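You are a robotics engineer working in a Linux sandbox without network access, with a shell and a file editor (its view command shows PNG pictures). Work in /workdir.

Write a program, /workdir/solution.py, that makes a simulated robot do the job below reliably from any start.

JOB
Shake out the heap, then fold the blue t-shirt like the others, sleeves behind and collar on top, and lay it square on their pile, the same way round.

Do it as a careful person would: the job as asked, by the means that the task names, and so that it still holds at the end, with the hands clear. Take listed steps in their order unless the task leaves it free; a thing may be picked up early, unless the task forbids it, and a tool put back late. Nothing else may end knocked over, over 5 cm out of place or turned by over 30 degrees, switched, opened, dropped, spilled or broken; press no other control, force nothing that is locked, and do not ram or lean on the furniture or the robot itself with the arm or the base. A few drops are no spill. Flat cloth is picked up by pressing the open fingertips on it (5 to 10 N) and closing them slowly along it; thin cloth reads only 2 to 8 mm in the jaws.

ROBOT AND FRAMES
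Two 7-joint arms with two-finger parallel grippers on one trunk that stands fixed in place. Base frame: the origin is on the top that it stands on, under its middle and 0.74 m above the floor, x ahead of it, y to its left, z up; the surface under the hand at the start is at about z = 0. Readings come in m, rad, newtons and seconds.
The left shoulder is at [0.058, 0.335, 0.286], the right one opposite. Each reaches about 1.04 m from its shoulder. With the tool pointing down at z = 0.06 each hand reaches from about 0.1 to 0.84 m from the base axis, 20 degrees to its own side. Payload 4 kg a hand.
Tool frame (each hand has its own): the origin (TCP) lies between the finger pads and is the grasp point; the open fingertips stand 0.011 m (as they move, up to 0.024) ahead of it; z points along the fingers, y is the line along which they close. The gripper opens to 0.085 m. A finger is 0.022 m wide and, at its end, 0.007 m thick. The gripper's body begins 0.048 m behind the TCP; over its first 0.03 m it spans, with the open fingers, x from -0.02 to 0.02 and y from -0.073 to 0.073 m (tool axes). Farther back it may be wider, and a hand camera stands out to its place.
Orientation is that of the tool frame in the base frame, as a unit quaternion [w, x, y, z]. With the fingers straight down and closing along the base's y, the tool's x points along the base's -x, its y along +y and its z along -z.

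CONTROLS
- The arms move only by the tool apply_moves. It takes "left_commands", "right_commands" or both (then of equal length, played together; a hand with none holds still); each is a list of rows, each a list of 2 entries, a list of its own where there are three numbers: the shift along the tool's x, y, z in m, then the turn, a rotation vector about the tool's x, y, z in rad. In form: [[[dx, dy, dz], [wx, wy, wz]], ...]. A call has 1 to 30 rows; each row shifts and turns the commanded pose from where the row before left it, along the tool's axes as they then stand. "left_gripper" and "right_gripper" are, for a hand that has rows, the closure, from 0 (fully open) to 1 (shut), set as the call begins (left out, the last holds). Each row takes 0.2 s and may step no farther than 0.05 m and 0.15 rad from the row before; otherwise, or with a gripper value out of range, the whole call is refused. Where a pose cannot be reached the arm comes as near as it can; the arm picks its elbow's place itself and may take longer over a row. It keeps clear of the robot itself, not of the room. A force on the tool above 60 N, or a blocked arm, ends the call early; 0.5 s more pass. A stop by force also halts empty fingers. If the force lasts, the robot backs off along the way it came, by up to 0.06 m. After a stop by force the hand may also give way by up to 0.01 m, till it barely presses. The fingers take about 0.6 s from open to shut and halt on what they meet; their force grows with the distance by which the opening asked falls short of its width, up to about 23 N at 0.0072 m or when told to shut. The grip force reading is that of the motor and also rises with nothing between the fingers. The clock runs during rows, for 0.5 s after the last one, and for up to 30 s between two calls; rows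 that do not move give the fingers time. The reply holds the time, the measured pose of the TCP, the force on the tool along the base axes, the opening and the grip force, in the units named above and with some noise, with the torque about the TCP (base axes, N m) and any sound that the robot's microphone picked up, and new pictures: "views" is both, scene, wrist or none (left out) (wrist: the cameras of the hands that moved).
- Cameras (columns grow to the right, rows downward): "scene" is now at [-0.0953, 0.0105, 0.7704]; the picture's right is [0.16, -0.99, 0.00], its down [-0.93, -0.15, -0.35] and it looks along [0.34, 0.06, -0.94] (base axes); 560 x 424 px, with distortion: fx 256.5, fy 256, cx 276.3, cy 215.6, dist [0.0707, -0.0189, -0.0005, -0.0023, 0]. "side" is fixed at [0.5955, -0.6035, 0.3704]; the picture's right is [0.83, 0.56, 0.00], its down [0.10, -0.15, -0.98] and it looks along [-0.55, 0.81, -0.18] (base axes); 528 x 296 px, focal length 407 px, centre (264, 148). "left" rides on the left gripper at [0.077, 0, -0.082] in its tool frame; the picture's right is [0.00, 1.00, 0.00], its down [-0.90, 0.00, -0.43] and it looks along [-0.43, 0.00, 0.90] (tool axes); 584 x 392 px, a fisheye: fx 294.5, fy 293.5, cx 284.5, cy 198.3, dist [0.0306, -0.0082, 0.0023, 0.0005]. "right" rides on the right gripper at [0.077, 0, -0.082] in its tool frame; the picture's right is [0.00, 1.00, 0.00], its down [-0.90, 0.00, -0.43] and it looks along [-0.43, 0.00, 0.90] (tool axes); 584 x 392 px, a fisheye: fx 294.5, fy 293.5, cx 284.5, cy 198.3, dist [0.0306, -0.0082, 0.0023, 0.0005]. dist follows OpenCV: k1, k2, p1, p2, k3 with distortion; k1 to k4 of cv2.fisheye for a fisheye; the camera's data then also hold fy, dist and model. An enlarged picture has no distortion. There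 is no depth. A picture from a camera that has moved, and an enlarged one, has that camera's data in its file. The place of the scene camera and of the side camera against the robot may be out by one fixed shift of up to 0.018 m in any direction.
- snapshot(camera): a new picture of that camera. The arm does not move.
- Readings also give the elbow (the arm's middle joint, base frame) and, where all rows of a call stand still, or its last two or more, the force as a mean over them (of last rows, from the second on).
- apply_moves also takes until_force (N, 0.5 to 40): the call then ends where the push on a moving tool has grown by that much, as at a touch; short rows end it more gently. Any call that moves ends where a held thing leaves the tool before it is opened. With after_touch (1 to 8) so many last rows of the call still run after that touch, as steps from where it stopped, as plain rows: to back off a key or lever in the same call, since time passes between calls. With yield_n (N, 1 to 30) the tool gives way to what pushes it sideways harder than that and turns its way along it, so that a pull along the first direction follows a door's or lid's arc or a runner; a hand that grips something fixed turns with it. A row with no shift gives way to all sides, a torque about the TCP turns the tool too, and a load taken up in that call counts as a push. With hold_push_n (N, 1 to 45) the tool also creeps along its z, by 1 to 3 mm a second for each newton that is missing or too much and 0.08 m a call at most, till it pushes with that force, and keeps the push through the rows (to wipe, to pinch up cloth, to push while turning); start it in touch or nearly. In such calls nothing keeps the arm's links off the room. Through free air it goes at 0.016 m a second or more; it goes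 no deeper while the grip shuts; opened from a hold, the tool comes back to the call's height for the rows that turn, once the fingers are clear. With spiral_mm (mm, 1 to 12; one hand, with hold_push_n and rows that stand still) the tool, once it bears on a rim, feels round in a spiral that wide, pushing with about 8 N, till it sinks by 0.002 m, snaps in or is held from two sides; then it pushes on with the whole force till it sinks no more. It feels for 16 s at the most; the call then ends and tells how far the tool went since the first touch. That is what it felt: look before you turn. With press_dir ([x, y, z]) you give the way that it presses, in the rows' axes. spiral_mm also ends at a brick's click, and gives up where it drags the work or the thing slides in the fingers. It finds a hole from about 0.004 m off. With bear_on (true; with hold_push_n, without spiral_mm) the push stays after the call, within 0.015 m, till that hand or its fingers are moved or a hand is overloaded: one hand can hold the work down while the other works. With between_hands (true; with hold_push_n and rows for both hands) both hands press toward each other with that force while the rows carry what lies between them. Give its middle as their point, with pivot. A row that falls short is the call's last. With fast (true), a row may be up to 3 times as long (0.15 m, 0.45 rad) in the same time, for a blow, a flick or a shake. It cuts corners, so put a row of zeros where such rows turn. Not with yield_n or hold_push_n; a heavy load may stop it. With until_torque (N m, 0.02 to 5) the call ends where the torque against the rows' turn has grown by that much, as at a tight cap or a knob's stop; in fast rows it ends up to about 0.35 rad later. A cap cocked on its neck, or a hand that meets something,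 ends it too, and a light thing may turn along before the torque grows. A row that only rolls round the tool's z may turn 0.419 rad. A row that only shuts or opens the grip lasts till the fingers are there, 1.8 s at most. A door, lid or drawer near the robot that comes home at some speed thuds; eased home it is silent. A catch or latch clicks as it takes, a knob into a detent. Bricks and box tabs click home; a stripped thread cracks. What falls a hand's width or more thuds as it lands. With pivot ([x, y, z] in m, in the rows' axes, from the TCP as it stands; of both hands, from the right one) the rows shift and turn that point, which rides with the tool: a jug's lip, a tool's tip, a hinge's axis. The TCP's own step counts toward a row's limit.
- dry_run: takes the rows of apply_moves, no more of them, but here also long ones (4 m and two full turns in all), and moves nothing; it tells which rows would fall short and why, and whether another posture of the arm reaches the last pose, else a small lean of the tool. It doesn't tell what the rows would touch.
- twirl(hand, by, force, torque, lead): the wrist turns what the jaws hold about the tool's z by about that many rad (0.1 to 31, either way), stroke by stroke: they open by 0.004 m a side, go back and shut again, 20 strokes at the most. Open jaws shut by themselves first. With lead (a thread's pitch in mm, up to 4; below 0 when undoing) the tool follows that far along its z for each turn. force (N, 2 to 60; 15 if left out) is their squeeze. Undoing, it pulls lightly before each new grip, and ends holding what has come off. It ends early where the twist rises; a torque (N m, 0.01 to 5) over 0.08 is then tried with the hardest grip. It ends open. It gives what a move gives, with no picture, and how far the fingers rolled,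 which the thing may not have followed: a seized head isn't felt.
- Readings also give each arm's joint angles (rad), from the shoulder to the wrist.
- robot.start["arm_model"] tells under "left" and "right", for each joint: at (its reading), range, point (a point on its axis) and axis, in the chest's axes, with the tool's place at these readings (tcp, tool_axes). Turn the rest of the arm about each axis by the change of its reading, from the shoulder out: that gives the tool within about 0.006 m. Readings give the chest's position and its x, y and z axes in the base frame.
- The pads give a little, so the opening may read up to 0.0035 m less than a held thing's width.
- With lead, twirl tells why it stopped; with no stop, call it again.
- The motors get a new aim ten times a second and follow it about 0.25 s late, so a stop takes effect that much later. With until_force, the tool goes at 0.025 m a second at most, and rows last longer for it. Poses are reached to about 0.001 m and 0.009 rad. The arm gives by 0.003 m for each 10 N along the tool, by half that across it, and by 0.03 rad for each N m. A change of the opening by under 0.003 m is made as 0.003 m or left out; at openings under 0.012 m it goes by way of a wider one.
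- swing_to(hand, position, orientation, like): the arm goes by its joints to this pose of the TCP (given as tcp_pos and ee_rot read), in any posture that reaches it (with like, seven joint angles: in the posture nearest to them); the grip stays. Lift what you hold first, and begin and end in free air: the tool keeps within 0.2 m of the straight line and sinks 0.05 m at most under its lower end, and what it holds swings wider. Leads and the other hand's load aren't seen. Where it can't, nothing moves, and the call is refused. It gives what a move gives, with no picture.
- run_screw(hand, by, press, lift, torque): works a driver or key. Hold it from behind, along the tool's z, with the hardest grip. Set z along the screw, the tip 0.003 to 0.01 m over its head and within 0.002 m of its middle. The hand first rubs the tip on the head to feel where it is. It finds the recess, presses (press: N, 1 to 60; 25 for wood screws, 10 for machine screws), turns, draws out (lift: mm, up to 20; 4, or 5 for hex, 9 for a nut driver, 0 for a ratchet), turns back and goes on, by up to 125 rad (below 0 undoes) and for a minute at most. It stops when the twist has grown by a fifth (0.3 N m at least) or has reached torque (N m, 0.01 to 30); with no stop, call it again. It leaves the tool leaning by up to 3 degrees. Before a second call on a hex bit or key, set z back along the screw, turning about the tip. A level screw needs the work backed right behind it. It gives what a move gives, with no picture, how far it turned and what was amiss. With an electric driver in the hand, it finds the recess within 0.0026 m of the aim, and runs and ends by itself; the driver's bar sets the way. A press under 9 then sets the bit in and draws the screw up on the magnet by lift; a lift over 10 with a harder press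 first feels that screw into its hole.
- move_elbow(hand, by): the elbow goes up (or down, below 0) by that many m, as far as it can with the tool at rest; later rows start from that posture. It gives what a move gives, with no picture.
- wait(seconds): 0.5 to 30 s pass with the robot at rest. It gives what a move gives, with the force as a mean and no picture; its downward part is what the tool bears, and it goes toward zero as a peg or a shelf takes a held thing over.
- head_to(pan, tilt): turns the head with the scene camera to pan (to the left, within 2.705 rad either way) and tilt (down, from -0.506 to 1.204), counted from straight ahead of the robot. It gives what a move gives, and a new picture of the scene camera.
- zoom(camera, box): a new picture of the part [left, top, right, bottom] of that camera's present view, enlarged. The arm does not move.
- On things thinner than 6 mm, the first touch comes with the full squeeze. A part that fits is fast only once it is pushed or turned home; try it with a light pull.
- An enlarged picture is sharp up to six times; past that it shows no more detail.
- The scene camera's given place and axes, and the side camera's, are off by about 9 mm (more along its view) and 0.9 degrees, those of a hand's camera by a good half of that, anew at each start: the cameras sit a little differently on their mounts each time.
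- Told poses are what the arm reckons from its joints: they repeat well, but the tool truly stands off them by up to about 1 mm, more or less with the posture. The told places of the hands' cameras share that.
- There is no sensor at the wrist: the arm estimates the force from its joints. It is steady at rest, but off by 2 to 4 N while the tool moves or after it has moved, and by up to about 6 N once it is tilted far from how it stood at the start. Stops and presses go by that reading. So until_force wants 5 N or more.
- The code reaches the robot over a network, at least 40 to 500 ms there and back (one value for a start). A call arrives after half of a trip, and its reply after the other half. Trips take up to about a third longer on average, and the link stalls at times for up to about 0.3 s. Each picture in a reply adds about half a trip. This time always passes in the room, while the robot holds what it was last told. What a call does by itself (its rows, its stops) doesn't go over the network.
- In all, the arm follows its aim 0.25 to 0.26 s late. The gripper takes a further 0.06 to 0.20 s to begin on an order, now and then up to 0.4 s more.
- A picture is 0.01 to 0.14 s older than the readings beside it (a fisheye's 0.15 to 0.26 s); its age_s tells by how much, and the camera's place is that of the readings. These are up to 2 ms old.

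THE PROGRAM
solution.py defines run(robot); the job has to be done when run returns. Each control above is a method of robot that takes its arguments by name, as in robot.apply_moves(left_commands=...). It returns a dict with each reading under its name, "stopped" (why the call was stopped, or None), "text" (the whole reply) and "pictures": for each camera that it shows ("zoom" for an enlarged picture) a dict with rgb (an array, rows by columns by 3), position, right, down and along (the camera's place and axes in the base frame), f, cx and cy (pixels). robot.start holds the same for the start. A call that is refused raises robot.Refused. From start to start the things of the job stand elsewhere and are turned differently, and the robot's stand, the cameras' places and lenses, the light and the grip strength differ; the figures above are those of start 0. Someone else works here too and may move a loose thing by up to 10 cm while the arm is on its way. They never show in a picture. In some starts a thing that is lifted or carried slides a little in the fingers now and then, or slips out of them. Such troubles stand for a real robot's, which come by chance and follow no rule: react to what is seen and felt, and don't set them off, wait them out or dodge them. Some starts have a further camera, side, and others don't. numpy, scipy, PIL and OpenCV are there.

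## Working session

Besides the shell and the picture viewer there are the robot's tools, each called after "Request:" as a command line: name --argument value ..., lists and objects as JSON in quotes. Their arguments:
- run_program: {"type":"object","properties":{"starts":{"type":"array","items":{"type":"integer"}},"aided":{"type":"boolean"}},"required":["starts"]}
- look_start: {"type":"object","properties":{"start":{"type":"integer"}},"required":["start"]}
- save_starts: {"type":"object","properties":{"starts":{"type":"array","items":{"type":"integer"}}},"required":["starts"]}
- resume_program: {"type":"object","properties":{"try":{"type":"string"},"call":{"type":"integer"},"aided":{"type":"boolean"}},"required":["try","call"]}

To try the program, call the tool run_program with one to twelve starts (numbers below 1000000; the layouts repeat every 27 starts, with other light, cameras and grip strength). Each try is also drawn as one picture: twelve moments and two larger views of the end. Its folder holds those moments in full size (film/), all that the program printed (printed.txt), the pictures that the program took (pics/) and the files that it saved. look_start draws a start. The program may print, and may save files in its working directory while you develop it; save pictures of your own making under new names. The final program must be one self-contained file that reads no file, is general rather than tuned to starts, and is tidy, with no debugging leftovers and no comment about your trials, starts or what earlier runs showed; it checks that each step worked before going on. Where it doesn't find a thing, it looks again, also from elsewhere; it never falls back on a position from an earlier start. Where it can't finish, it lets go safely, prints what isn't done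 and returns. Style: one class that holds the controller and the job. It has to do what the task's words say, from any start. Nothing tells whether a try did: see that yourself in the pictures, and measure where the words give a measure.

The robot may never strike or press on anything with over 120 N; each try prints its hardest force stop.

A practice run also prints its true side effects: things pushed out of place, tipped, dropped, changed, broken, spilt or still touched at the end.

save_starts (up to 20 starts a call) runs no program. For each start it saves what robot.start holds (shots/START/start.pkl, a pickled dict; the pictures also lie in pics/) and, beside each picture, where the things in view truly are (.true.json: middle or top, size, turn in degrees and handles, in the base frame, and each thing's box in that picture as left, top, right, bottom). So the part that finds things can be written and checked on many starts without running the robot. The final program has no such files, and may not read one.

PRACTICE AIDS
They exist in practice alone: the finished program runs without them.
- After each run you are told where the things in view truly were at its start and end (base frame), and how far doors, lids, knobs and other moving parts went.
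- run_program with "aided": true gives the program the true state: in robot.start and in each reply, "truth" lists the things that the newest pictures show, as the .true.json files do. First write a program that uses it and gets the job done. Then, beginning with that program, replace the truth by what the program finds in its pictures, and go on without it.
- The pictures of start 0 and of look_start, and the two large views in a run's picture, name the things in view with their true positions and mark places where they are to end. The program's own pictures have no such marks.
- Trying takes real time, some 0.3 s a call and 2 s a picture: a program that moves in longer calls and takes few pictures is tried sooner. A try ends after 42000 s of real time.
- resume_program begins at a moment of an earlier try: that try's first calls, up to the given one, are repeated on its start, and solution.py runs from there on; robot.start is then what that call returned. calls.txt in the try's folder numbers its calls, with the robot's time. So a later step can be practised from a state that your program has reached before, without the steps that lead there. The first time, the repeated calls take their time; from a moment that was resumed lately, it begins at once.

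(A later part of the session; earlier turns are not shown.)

View /workdir/pics/sheet0.png

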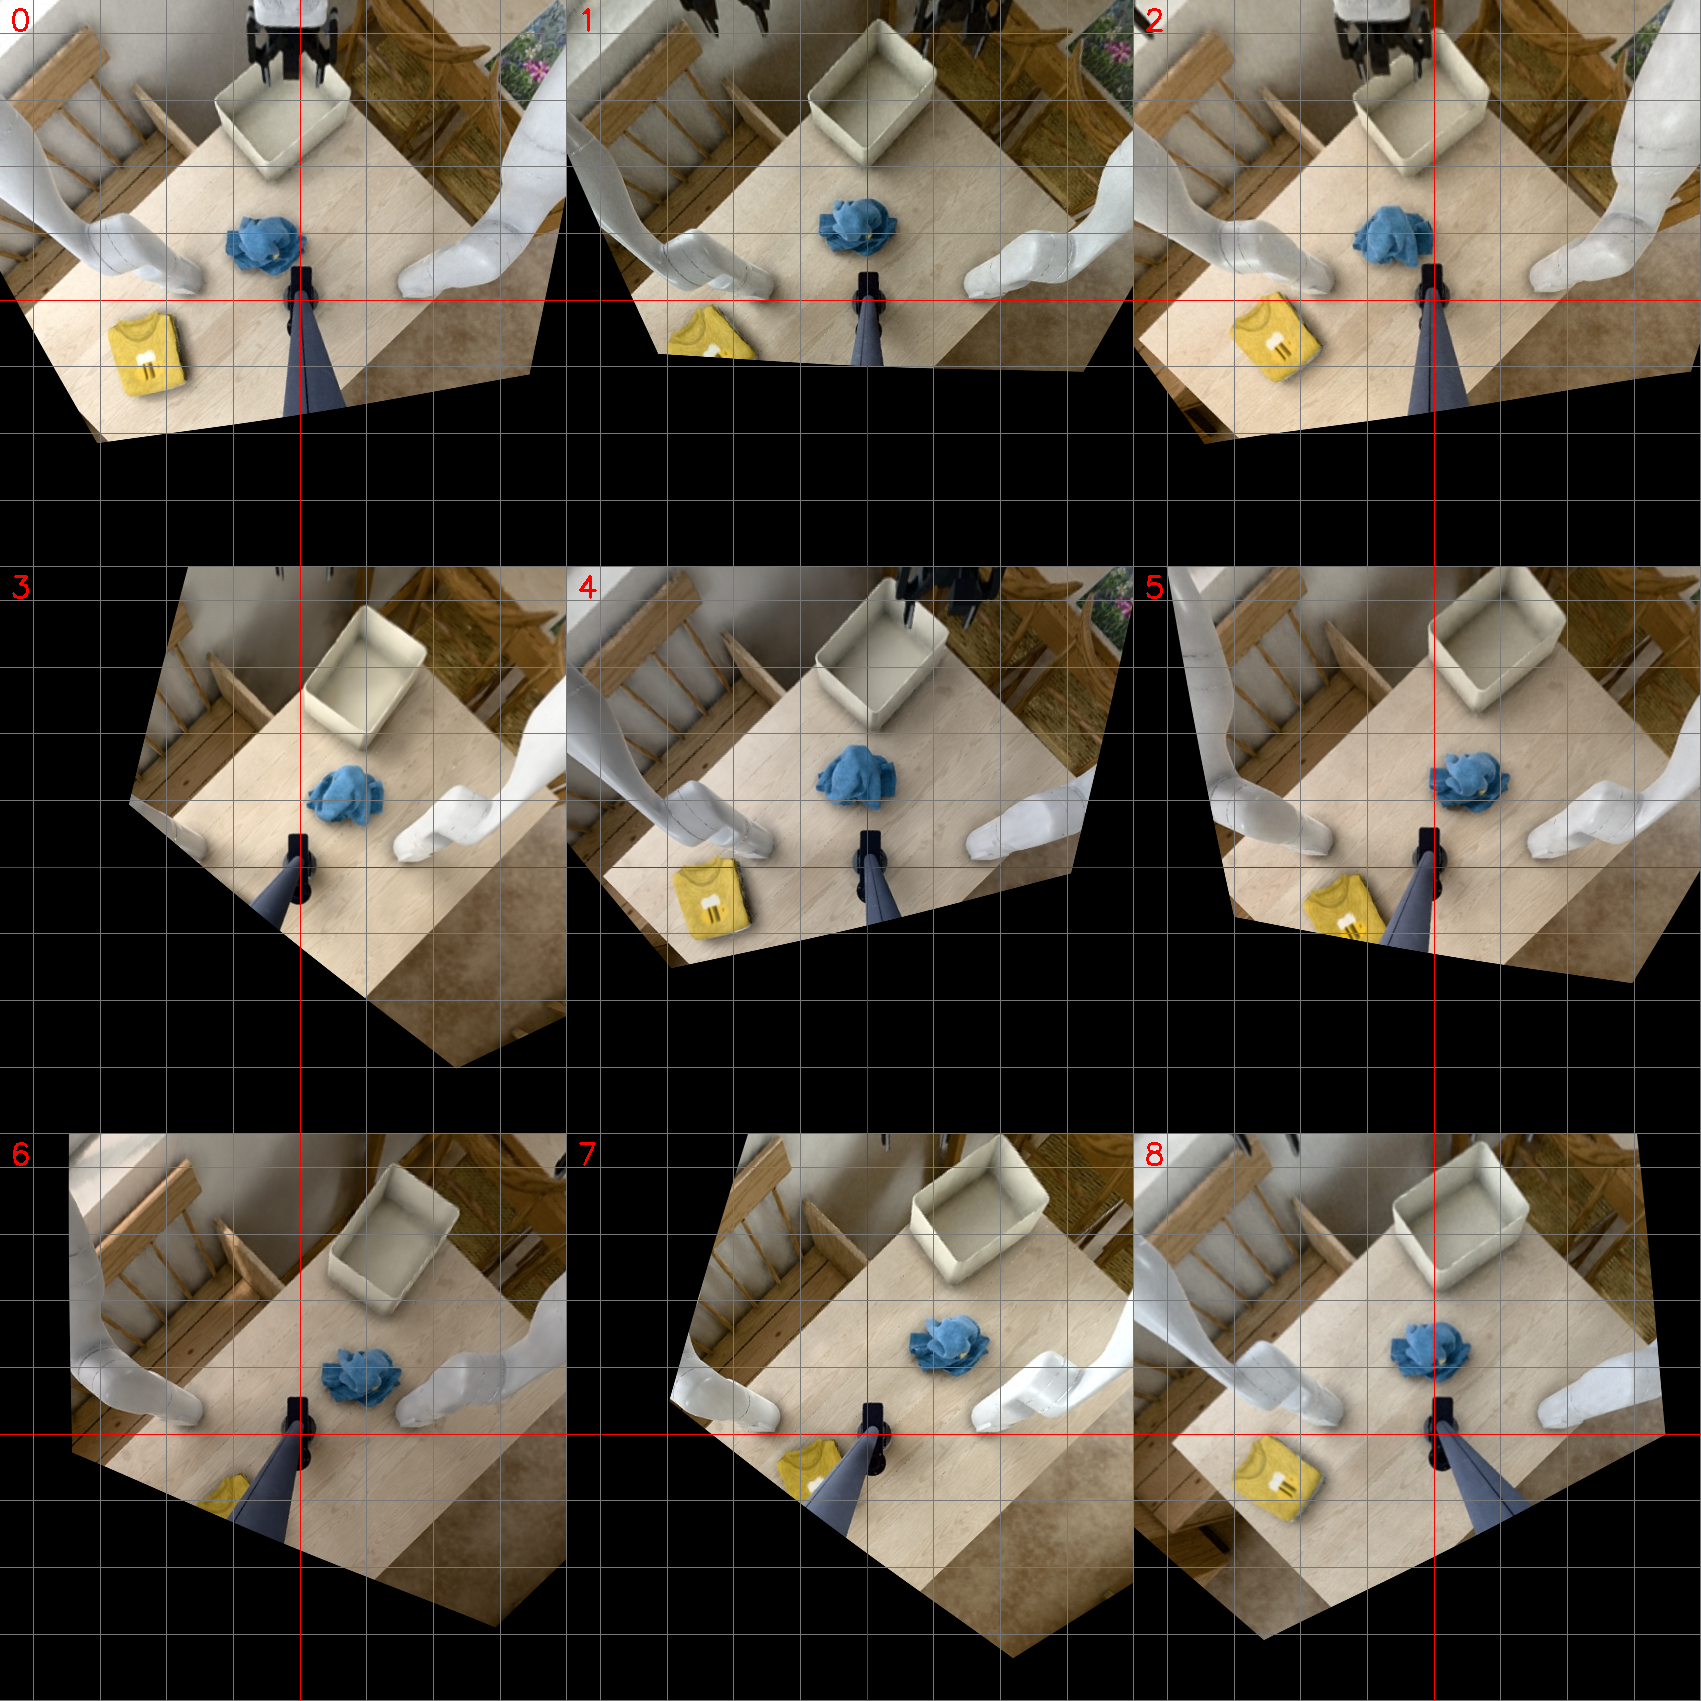

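View /workdir/pics/sheet1.png

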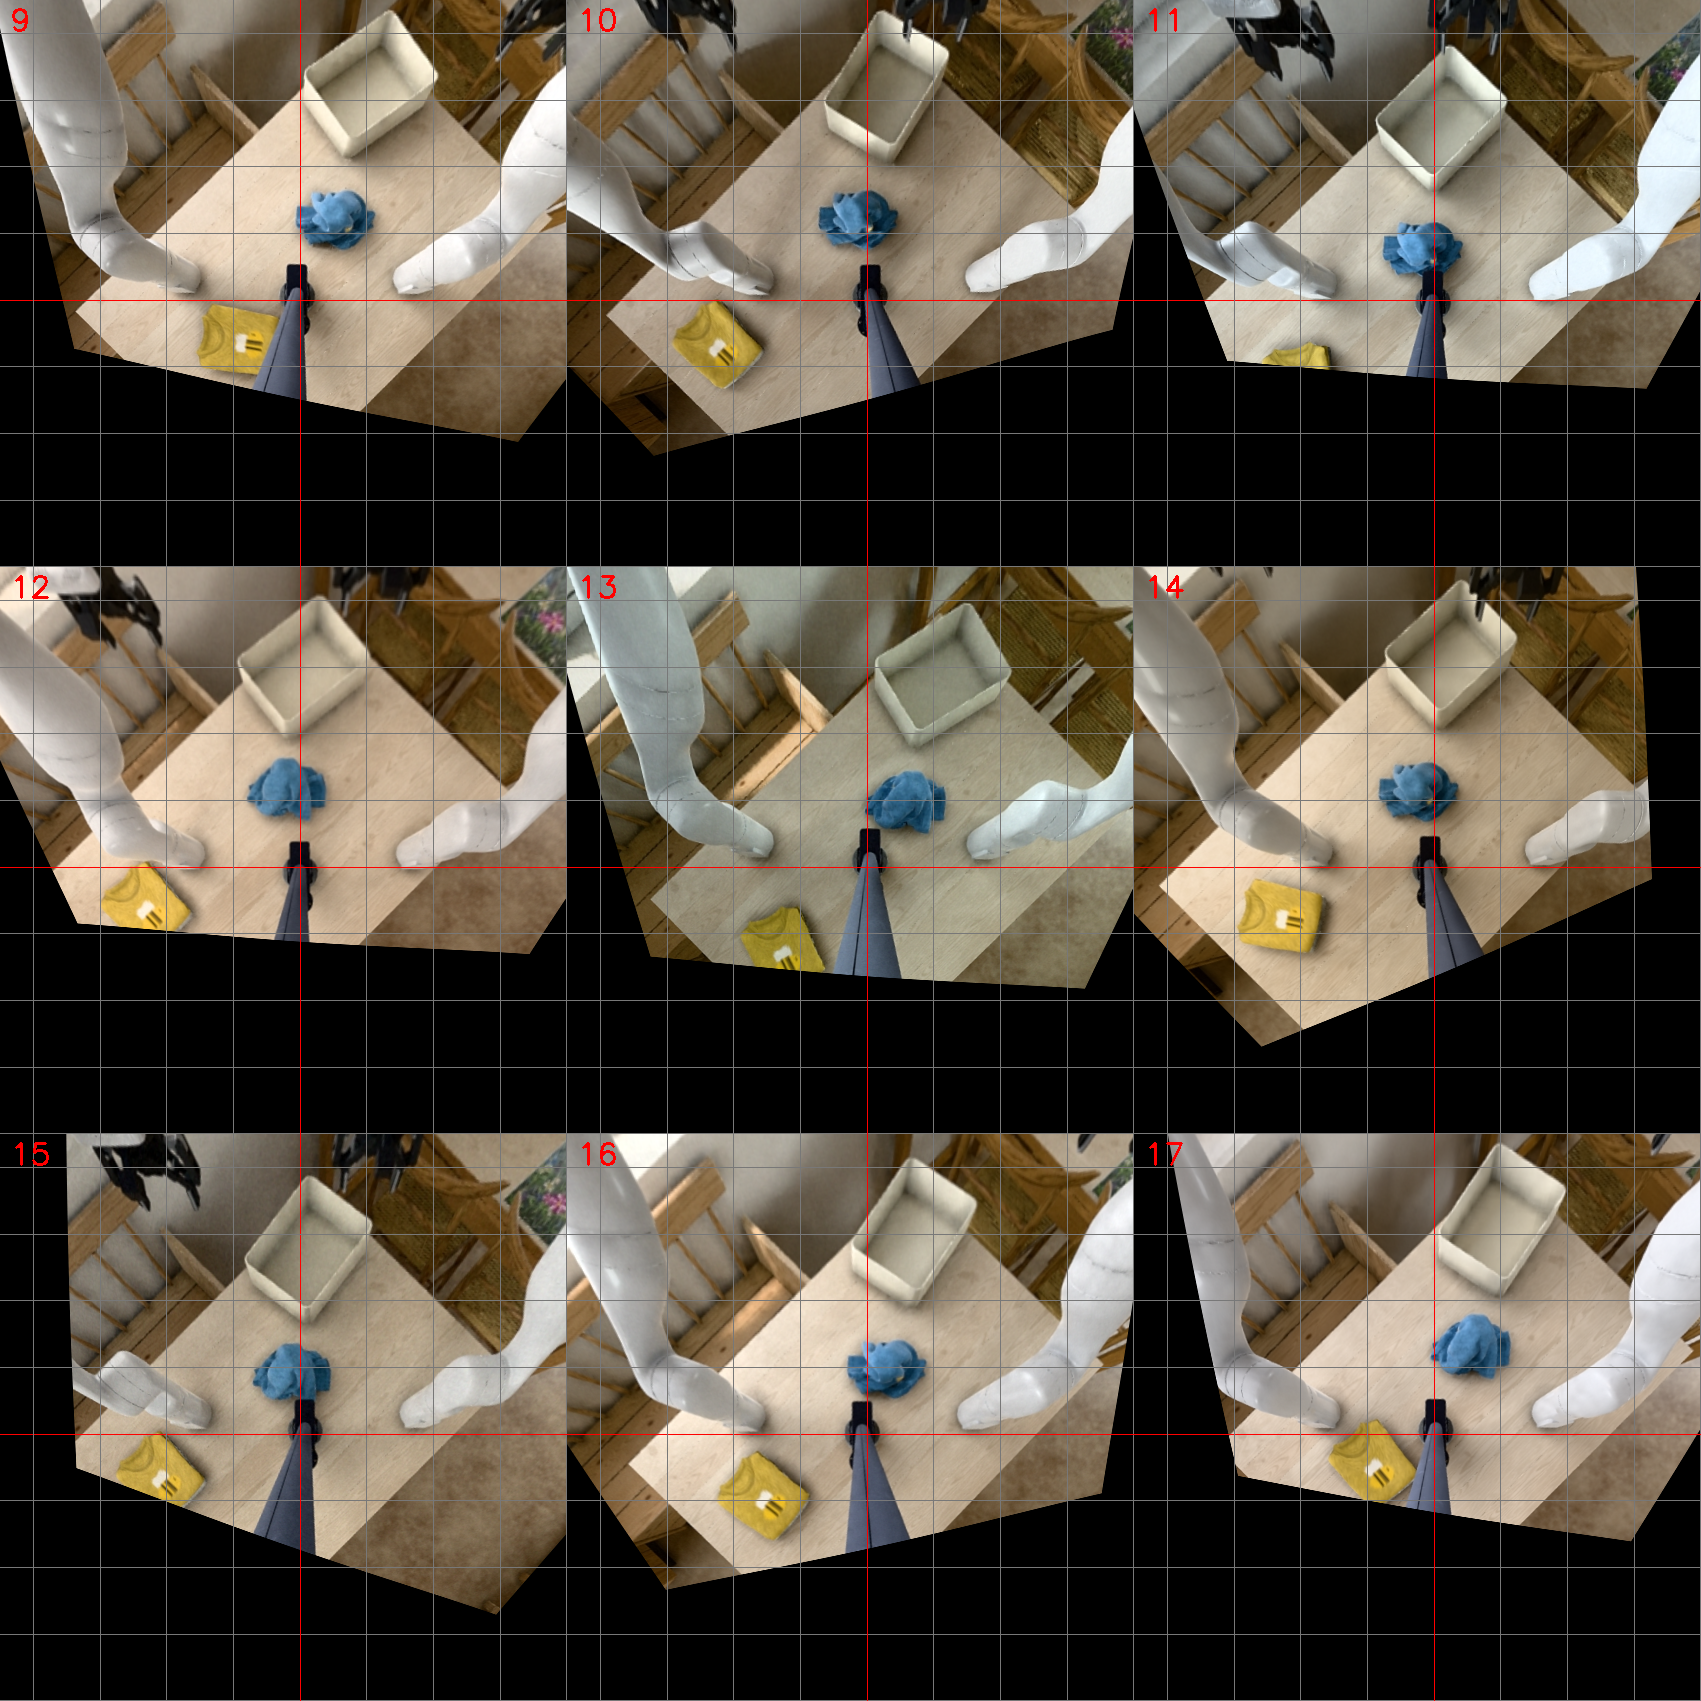

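View /workdir/pics/sheet2.png

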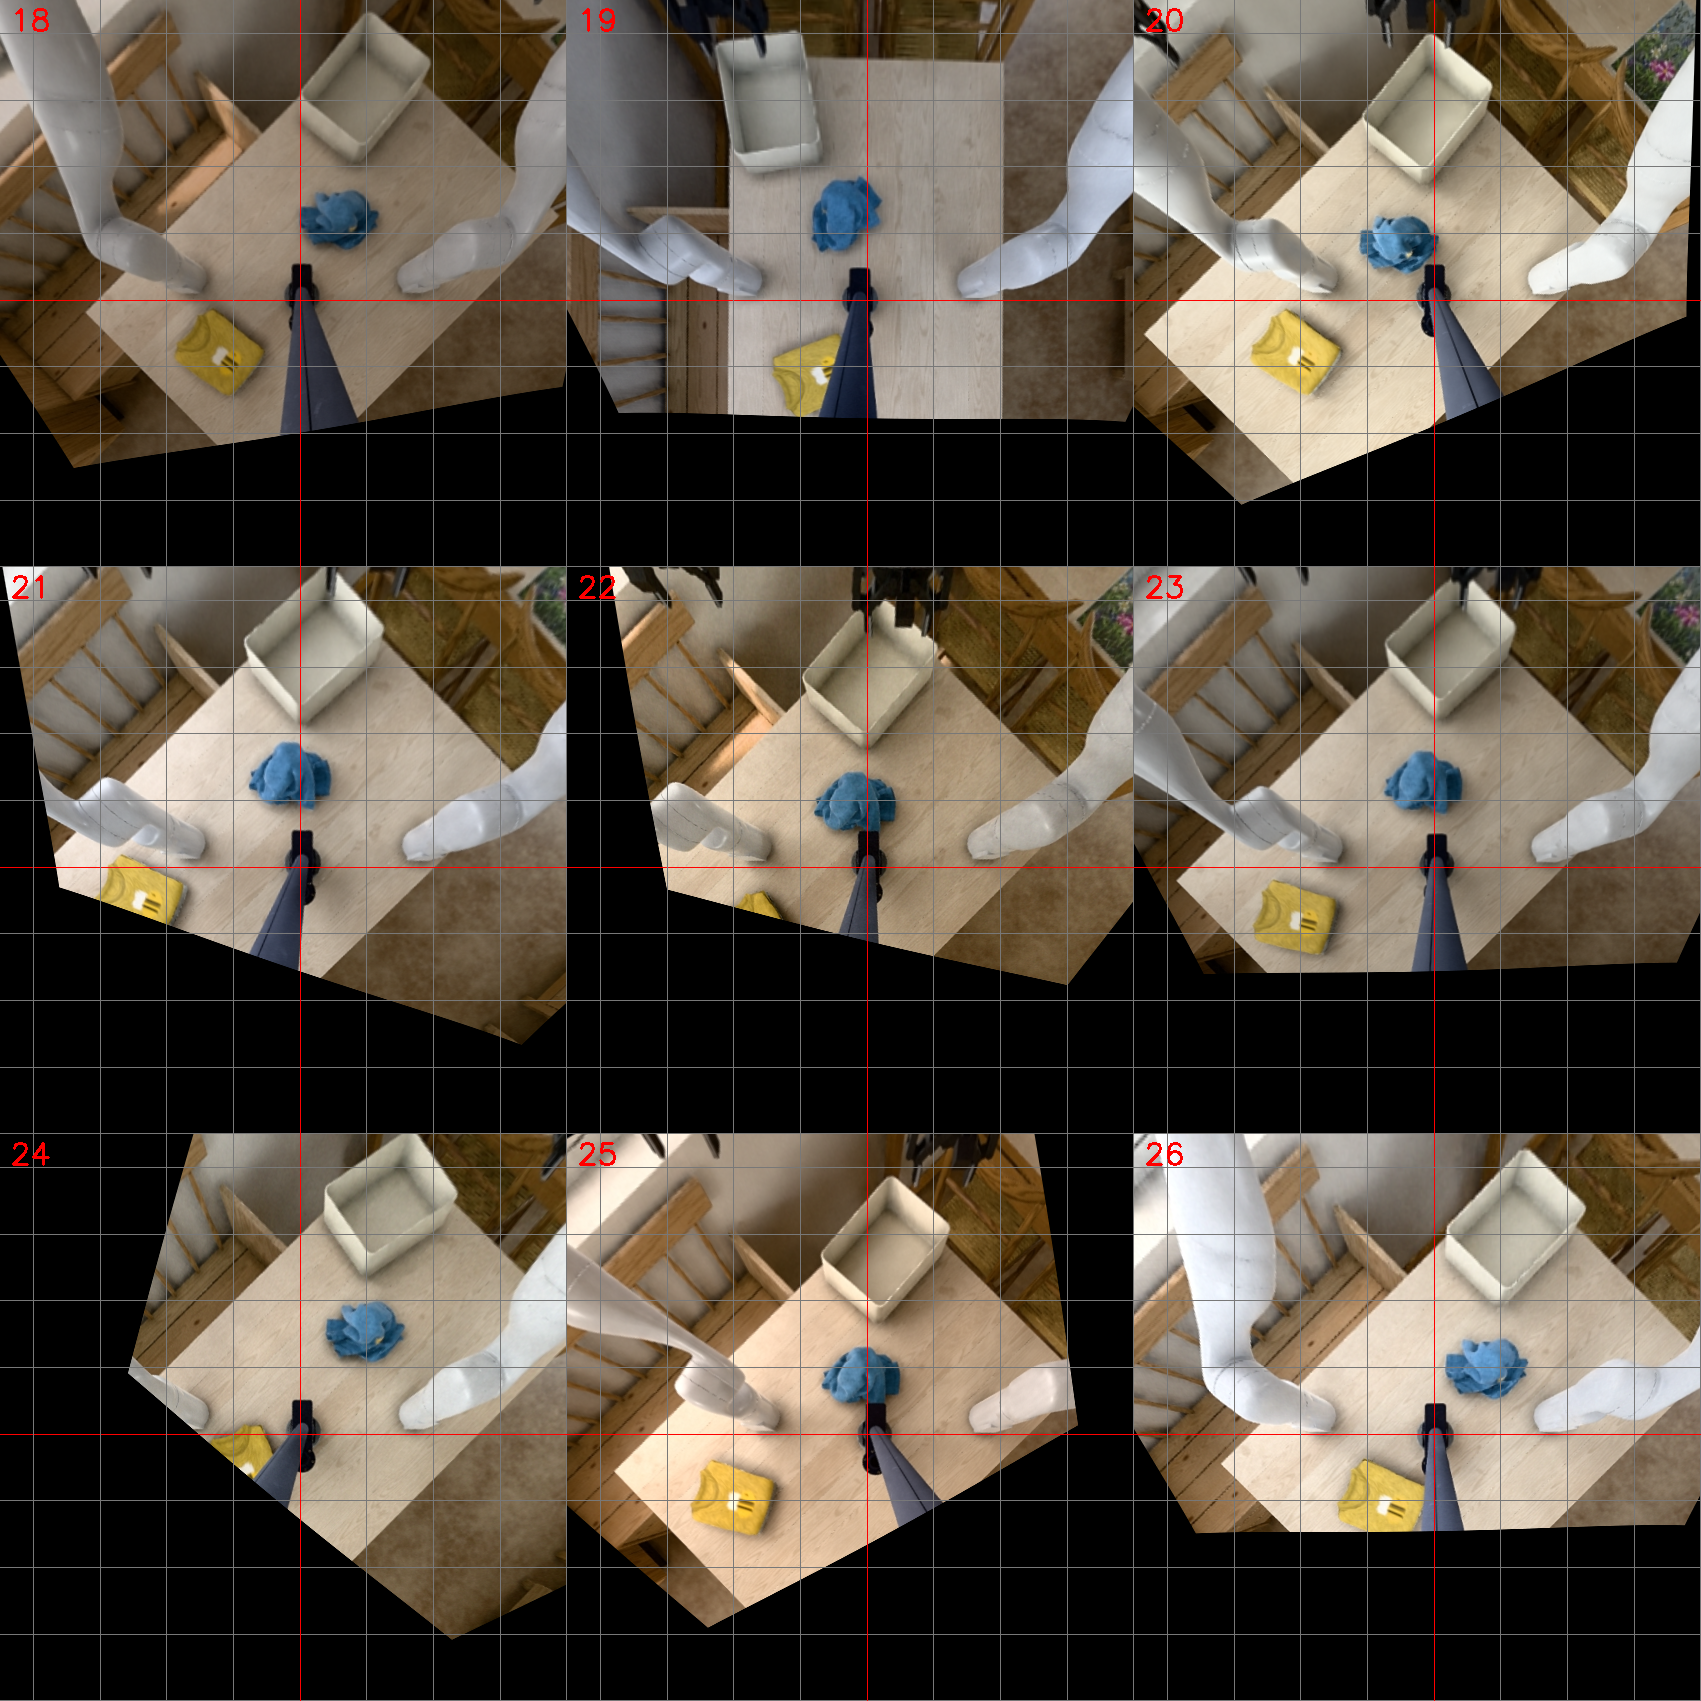

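```bash
cd /workdir; cat > dev/lib0.py <<'E'
import numpy as np, cv2, time, json, os, sys
from scipy.spatial.transform import Rotation as Rot

def down(yaw):
    """tool straight down; jaws close along direction yaw+90deg"""
    return Rot.from_euler('z', yaw) * Rot.from_quat([0, 1, 0, 0])

class Ctl:
    def __init__(s, robot):
        s.r = robot; s.last = robot.start; s.t0 = time.time()
        s.cmd = {h: s.pose(h) for h in ('left', 'right')}
    def pose(s, h):
        q = s.last[h + '_ee_rot']
        return np.array(s.last[h + '_tcp_pos']), Rot.from_quat([q[1], q[2], q[3], q[0]])
    def call(s, name, **kw):
        t = time.time()
        out = getattr(s.r, name)(**kw)
        if 'left_tcp_pos' in out: s.last = out
        print('  [%s] clock %s real %.1f stopped %s' % (name, out.get('clock'), time.time() - t, out.get('stopped')))
        return out
    def show(s):
        for h in ('left', 'right'):
            print('   ', h, s.last[h + '_tcp_pos'], s.last[h + '_ee_rot'], 'F', s.last[h + '_force'], 'gap', s.last[h + '_finger_gap'], s.last[h + '_finger_force'], s.last[h+'_joint angles'])
    def go(s, goals, step=0.045, astep=0.14, hold=0, **kw):
        """goals: {hand: (pos, rot)}"""
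        n = 1
        for h, (p, R) in goals.items():
            p0, R0 = s.cmd[h]
            n = max(n, int(np.ceil(np.linalg.norm(np.array(p) - p0) / step)), int(np.ceil((R0.inv() * R).magnitude() / astep)))
        rows = {}
        for h, (p, R) in goals.items():
            p0, R0 = s.cmd[h]; w = (R0.inv() * R).as_rotvec() / n; d = (np.array(p) - p0) / n
            rows[h] = [[list((R0 * Rot.from_rotvec(w * i)).inv().apply(d)), list(w)] for i in range(n)] + [[[0, 0, 0], [0, 0, 0]]] * hold
        n += hold
        for i in range(0, n, 30):
            out = s.call('apply_moves', **{h + '_commands': rows[h][i:i + 30] for h in rows}, **kw)
        for h in goals: s.cmd[h] = s.pose(h)
        s.show()
        return out
E
cat > dev/e1.py <<'E'
def run(robot):
    c = Ctl(robot)
    print(os.getcwd(), os.listdir('.'), os.cpu_count())
    print(robot.start.get('truth'))
    o = c.go({'right': ([0.3, -0.3, 0.3], down(0))}, views='both')
    print(o['text'])
    o = c.call('head_to', pan=2.0, tilt=1.2)
    print(o.get('truth'))
    o = c.call('head_to', pan=0.0, tilt=1.0)
    c.go({'right': ([0.23, 0.03, 0.2], down(0))}, views='both')
    c.go({'right': ([0.23, 0.03, 0.06], down(0))}, views='both')
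    o = c.go({'right': ([0.23, 0.03, 0.06], down(0))}, right_gripper=1.0, hold=4, views='both')
    o = c.go({'right': ([0.27, 0.0, 0.55], down(0))}, views='both')
    print(o['text'])
    print(o.get('truth'))
    o = c.call('wait', seconds=2)
    o = c.call('snapshot', camera='side')
E
cat dev/lib0.py dev/e1.py > solution.py
```

```text
(no output)
```

Request:
run_program --starts '[1]' --aided true

```text
start 1: the program ran to its end; ended at 21 s after 9 calls; force stops 0; side effects: bee tee is still touched; picture: runs/003_start1/film.png
truly, at the start (base frame, m): blue t-shirt middle [0.224, 0.033, 0.033], its own corners (two of the hem, then the upper outer ends) [[0.275, -0.02, 0.002], [0.226, 0.021, 0.002], [0.263, 0.131, 0.001], [0.209, -0.063, 0.001]], the middle of its top edge [0.173, 0.109, 0.002], 20% lying open; washing basin middle [0.584, -0.014, 0.043], turned -43.0 degrees
truly, at the end (base frame, m): blue t-shirt middle [0.271, -0.005, 0.44], its own corners (two of the hem, then the upper outer ends) [[0.319, -0.031, 0.394], [0.273, -0.009, 0.436], [0.282, 0.036, 0.342], [0.273, -0.062, 0.299]], the middle of its top edge [0.224, 0.008, 0.341], 11% lying open; washing basin middle [0.584, -0.014, 0.043], turned -43.0 degrees
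 39.3 stopped None
    left [0.4881, 0.2385, 0.3025] [0.0, 0.0, 1.0, 0.0] F [0.0, 0.0, 0.0] gap 0.0852 0.1 [-0.532, 0.66, -1.353, 1.461, 0.642, 1.525, 2.344]
    right [0.2299, 0.0298, 0.0594] [0.0, 0.0, 1.0, -0.001] F [-0.5, -3.1, 2.0] gap 0.0852 0.1 [0.796, 0.648, -0.469, 1.988, 0.489, 0.62, 1.552]
  [apply_moves] clock 14.6 real 234.8 stopped None
    left [0.4881, 0.2385, 0.3025] [0.0, 0.0, 1.0, 0.0] F [0.0, 0.0, 0.1] gap 0.0852 0.0 [-0.532, 0.66, -1.353, 1.461, 0.642, 1.525, 2.344]
    right [0.2291, 0.0301, 0.0595] [0.0, 0.0, 1.0, 0.001] F [-1.3, -2.1, 1.7] gap 0.0084 27.0 [0.798, 0.644, -0.469, 1.991, 0.49, 0.614, 1.548]
  [apply_moves] clock 18.4 real 327.0 stopped None
    left [0.488, 0.2385, 0.3024] [0.0, 0.0, 1.0, 0.0] F [0.0, 0.0, 0.1] gap 0.0852 0.1 [-0.532, 0.66, -1.353, 1.461, 0.642, 1.525, 2.344]
    right [0.2685, 0.0019, 0.5257] [0.0, 0.0, 1.0, -0.002] F [0.7, -1.2, 0.0] gap 0.0079 27.0 [0.799, 0.295, -0.37, 0.81, 0.12, 2.056, 2.044]
clock: 18.4
left_tcp_pos: [0.488, 0.2385, 0.3024]
left_ee_rot: [0.0, 0.0, 1.0, 0.0]
left_force: [0.0, 0.0, 0.1]
left_wrist_torque: [-0.03, -0.03, -0.01]
left_finger_gap: 0.0852
left_finger_force: 0.1
left_joint angles: [-0.532, 0.66, -1.353, 1.461, 0.642, 1.525, 2.344]
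left_elbow: [0.2719, 0.4671, 0.6219]
right_tcp_pos: [0.2685, 0.0019, 0.5257]
right_ee_rot: [0.0, 0.0, 1.0, -0.002]
right_force: [0.7, -1.2, 0.0]
right_wrist_torque: [0.28, 0.24, -0.03]
right_finger_gap: 0.0079
right_finger_force: 27.0
right_joint angles: [0.799, 0.295, -0.37, 0.81, 0.12, 2.056, 2.044]
right_elbow: [0.1481, -0.2479, 0.6889]
right hand out of reach, approached as far as the arm can: row 11 (row 11: joint 6 at its end (1 is at the shoulder); short by 0.025 m and 0.0 rad)
right joints allow a turn about the tool's z of: [5.236, -1.047]
chest position: [0.0002, 0.0001, 0.2858]
chest axes: [[1.0, 0.0, 0.0], [0.0, 1.0, 0.0], [0.0, 0.0, 1.0]]
head pan, tilt: [0.0, 1.0]
[{'name': 'blue t-shirt', 'centre': [0.271, -0.005, 0.44], 'corners': [[0.344, -0.051, 0.425], [0.339, 0.03, 0.416], [0.222, 0.05, 0.412], [0.207, -0.052, 0.341]], 'top_z': 0.551, 'own_corners': [[0.32, -0.031, 0.394], [0.273, -0.009, 0.436], [0.282, 0.034, 0.342], [0.275, -0.062, 0.299]], 'lies_open': 0.11, 'neck': [0.225, 0.007, 0.34]}, {'name': 'washing basin', 'centre': [0.584, -0.014, 0.043], 'size': [0.295, 0.225, 0.085], 'yaw': -43.0, 'tilt': 0, 'foot_top_z': [0.0, 0.085]}]
  [wait] clock 21.2 real 239.6 stopped None
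  [snapshot] clock None real 9.3 stopped None
```

```bash
cd /workdir; ls -R runs/003_start1 | head -80; cat runs/003_start1/printed.txt | cut -c1-400; cat runs/003_start1/calls.txt | cut -c1-200
```

```text
runs/003_start1:
calls.txt
film
film.png
pics
printed.txt
solution.py

runs/003_start1/film:
00_0s.png
01_2s.png
02_2s.png
03_5s.png
04_7s.png
05_10s.png
06_10s.png
07_12s.png
08_15s.png
09_18s.png
10_18s.png
11_21s.png

runs/003_start1/pics:
000_left.json
000_left.png
000_right.json
000_right.png
000_scene.json
000_scene.png
000_side.json
000_side.png
001_right.json
001_right.png
001_scene.json
001_scene.png
002_scene.json
002_scene.png
003_scene.json
003_scene.png
004_right.json
004_right.png
004_scene.json
004_scene.png
005_right.json
005_right.png
005_scene.json
005_scene.png
006_right.json
006_right.png
006_scene.json
006_scene.png
007_right.json
007_right.png
007_scene.json
007_scene.png
009_side.json
009_side.png
/workdir/runs/003_start1 ['.link', 'solution.py', 'printed.txt', 'pics'] 2
[{'name': 'blue t-shirt', 'centre': [0.224, 0.033, 0.033], 'corners': [[0.254, -0.085, 0.004], [0.31, 0.099, 0.008], [0.194, 0.138, 0.03], [0.162, -0.033, 0.004]], 'top_z': 0.116, 'own_corners': [[0.275, -0.02, 0.002], [0.226, 0.021, 0.002], [0.263, 0.131, 0.001], [0.209, -0.063, 0.001]], 'lies_open': 0.2, 'neck': [0.173, 0.109, 0.002]}, {'name': 'washing basin', 'centre': [0.584, -0.014, 0.043], 
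  [apply_moves] clock 2.2 real 10.8 stopped None
    left [0.488, 0.2385, 0.3024] [0.0, 0.0, 1.0, 0.0] F [-0.1, -0.2, 0.1] gap 0.0852 0.1 [-0.534, 0.66, -1.353, 1.461, 0.642, 1.525, 2.344]
    right [0.2998, -0.3006, 0.3004] [0.001, 0.0, 1.0, 0.001] F [-0.9, -2.4, 1.0] gap 0.0852 0.0 [-0.051, -0.14, -0.14, 2.007, -0.021, 1.271, 3.06]
clock: 2.2
left_tcp_pos: [0.488, 0.2385, 0.3024]
left_ee_rot: [0.0, 0.0, 1.0, 0.0]
left_force: [-0.1, -0.2, 0.1]
left_wrist_torque: [0.01, -0.03, 0.0]
left_finger_gap: 0.0852
left_finger_force: 0.1
left_joint angles: [-0.534, 0.66, -1.353, 1.461, 0.642, 1.525, 2.344]
left_elbow: [0.2719, 0.4671, 0.6219]
right_tcp_pos: [0.2998, -0.3006, 0.3004]
right_ee_rot: [0.001, 0.0, 1.0, 0.001]
right_force: [-0.9, -2.4, 1.0]
right_wrist_torque: [0.52, -0.07, 0.23]
right_finger_gap: 0.0852
right_finger_force: 0.0
right_joint angles: [-0.051, -0.14, -0.14, 2.007, -0.021, 1.271, 3.06]
right_elbow: [0.0001, -0.3319, 0.702]
right joints allow a turn about the tool's z of: [6.283, 0.0]
chest position: [0.0002, 0.0001, 0.2858]
chest axes: [[1.0, 0.0, 0.0], [0.0, 1.0, 0.0], [0.0, 0.0, 1.0]]
head pan, tilt: [-0.04, 1.061]
  [head_to] clock 4.8 real 9.8 stopped None
[{'name': 'blue t-shirt', 'centre': [0.224, 0.033, 0.033], 'corners': [[0.254, -0.085, 0.004], [0.31, 0.099, 0.008], [0.194, 0.138, 0.03], [0.162, -0.033, 0.004]], 'top_z': 0.116, 'own_corners': [[0.275, -0.02, 0.002], [0.226, 0.021, 0.002], [0.263, 0.131, 0.001], [0.209, -0.063, 0.001]], 'lies_open': 0.2, 'neck': [0.173, 0.109, 0.002]}, {'name': 'washing basin', 'centre': [0.584, -0.014, 0.043], 
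  [head_to] clock 7.3 real 8.5 stopped None
  [apply_moves] clock 10.4 real 12.3 stopped None
    left [0.4881, 0.2384, 0.3025] [0.0, 0.0, 1.0, 0.0] F [0.0, -0.1, 0.2] gap 0.0852 0.1 [-0.532, 0.66, -1.353, 1.461, 0.642, 1.525, 2.344]
    right [0.2308, 0.03, 0.1999] [0.0, 0.0, 1.0, 0.0] F [-1.1, -1.9, 1.4] gap 0.0852 0.0 [0.67, 0.403, -0.62, 1.812, 0.272, 1.014, 1.744]
  [apply_moves] clock 12.0 real 39.3 stopped None
    left [0.4881, 0.2385, 0.3025] [0.0, 0.0, 1.0, 0.0] F [0.0, 0.0, 0.0] gap 0.0852 0.1 [-0.532, 0.66, -1.353, 1.461, 0.642, 1.525, 2.344]
    right [0.2299, 0.0298, 0.0594] [0.0, 0.0, 1.0, -0.001] F [-0.5, -3.1, 2.0] gap 0.0852 0.1 [0.796, 0.648, -0.469, 1.988, 0.489, 0.62, 1.552]
  [apply_moves] clock 14.6 real 234.8 stopped None
    left [0.4881, 0.2385, 0.3025] [0.0, 0.0, 1.0, 0.0] F [0.0, 0.0, 0.1] gap 0.0852 0.0 [-0.532, 0.66, -1.353, 1.461, 0.642, 1.525, 2.344]
    right [0.2291, 0.0301, 0.0595] [0.0, 0.0, 1.0, 0.001] F [-1.3, -2.1, 1.7] gap 0.0084 27.0 [0.798, 0.644, -0.469, 1.991, 0.49, 0.614, 1.548]
  [apply_moves] clock 18.4 real 327.0 stopped None
    left [0.488, 0.2385, 0.3024] [0.0, 0.0, 1.0, 0.0] F [0.0, 0.0, 0.1] gap 0.0852 0.1 [-0.532, 0.66, -1.353, 1.461, 0.642, 1.525, 2.344]
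    right [0.2685, 0.0019, 0.5257] [0.0, 0.0, 1.0, -0.002] F [0.7, -1.2, 0.0] gap 0.0079 27.0 [0.799, 0.295, -0.37, 0.81, 0.12, 2.056, 2.044]
clock: 18.4
left_tcp_pos: [0.488, 0.2385, 0.3024]
left_ee_rot: [0.0, 0.0, 1.0, 0.0]
left_force: [0.0, 0.0, 0.1]
left_wrist_torque: [-0.03, -0.03, -0.01]
left_finger_gap: 0.0852
left_finger_force: 0.1
left_joint angles: [-0.532, 0.66, -1.353, 1.461, 0.642, 1.525, 2.344]
left_elbow: [0.2719, 0.4671, 0.6219]
right_tcp_pos: [0.2685, 0.0019, 0.5257]
right_ee_rot: [0.0, 0.0, 1.0, -0.002]
right_force: [0.7, -1.2, 0.0]
right_wrist_torque: [0.28, 0.24, -0.03]
right_finger_gap: 0.0079
right_finger_force: 27.0
right_joint angles: [0.799, 0.295, -0.37, 0.81, 0.12, 2.056, 2.044]
right_elbow: [0.1481, -0.2479, 0.6889]
right hand out of reach, approached as far as the arm can: row 11 (row 11: joint 6 at its end (1 is at the shoulder); short by 0.025 m and 0.0 rad)
right joints allow a turn about the tool's z of: [5.236, -1.047]
chest position: [0.0002, 0.0001, 0.2858]
chest axes: [[1.0, 0.0, 0.0], [0.0, 1.0, 0.0], [0.0, 0.0, 1.0]]
head pan, tilt: [0.0, 1.0]
[{'name': 'blue t-shirt', 'centre': [0.271, -0.005, 0.44], 'corners': [[0.344, -0.051, 0.425], [0.339, 0.03, 0.416], [0.222, 0.05, 0.412], [0.207, -0.052, 0.341]], 'top_z': 0.551, 'own_corners': [[0.32, -0.031, 0.394], [0.273, -0.009, 0.436], [0.282, 0.034, 0.342], [0.275, -0.062, 0.299]], 'lies_open': 0.11, 'neck': [0.225, 0.007, 0.34]}, {'name': 'washing basin', 'centre': [0.584, -0.014, 0.043],
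  [wait] clock 21.2 real 239.6 stopped None
  [snapshot] clock None real 9.3 stopped None
1 2.2 s apply_moves
2 4.8 s head_to
3 7.3 s head_to
4 10.4 s apply_moves
5 12.0 s apply_moves
6 14.6 s apply_moves
7 18.4 s apply_moves
8 21.2 s wait
9 21.3 s snapshot
```

View /workdir/runs/003_start1/film.png

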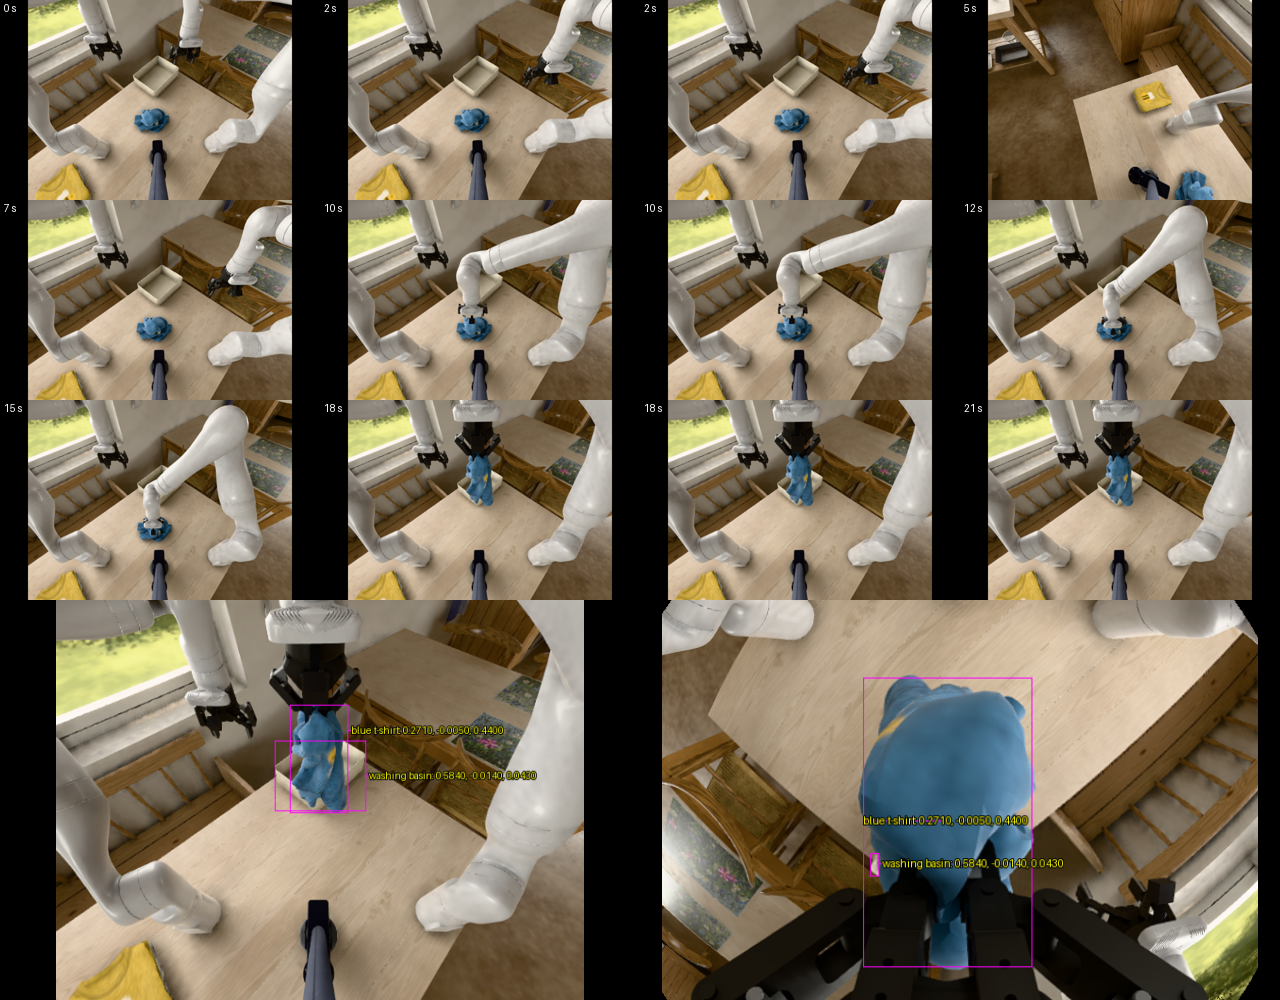

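```bash
cd /workdir; which gcc g++ cc clang tcc rustc go as ld node java gfortran make; python3 --version; pip list 2>/dev/null; lscpu | head -30
```

```text
Python 3.13.15which: no gcc in (/usr/local/sbin:/usr/local/bin:/usr/sbin:/usr/bin:/sbin:/bin)
which: no g++ in (/usr/local/sbin:/usr/local/bin:/usr/sbin:/usr/bin:/sbin:/bin)
which: no cc in (/usr/local/sbin:/usr/local/bin:/usr/sbin:/usr/bin:/sbin:/bin)
which: no clang in (/usr/local/sbin:/usr/local/bin:/usr/sbin:/usr/bin:/sbin:/bin)
which: no tcc in (/usr/local/sbin:/usr/local/bin:/usr/sbin:/usr/bin:/sbin:/bin)
which: no rustc in (/usr/local/sbin:/usr/local/bin:/usr/sbin:/usr/bin:/sbin:/bin)
which: no go in (/usr/local/sbin:/usr/local/bin:/usr/sbin:/usr/bin:/sbin:/bin)
which: no as in (/usr/local/sbin:/usr/local/bin:/usr/sbin:/usr/bin:/sbin:/bin)
which: no ld in (/usr/local/sbin:/usr/local/bin:/usr/sbin:/usr/bin:/sbin:/bin)
which: no node in (/usr/local/sbin:/usr/local/bin:/usr/sbin:/usr/bin:/sbin:/bin)
which: no java in (/usr/local/sbin:/usr/local/bin:/usr/sbin:/usr/bin:/sbin:/bin)
which: no gfortran in (/usr/local/sbin:/usr/local/bin:/usr/sbin:/usr/bin:/sbin:/bin)
which: no make in (/usr/local/sbin:/usr/local/bin:/usr/sbin:/usr/bin:/sbin:/bin)
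bash: lscpu: command not found
```

```bash
cd /workdir; python3 - <<'E'
import cv2,numpy as np
a=cv2.imread('runs/003_start1/pics/009_side.png'); b=cv2.imread('runs/003_start1/pics/005_right.png'); c=cv2.imread('runs/003_start1/pics/004_right.png'); d=cv2.imread('runs/003_start1/pics/002_scene.png')
r=lambda im:cv2.resize(im,(800,540),interpolation=cv2.INTER_CUBIC)
cv2.imwrite('pics/t.png',np.vstack([np.hstack([r(a),r(b)]),np.hstack([r(c),r(d)])]))
E
```

```text
(no output)
```

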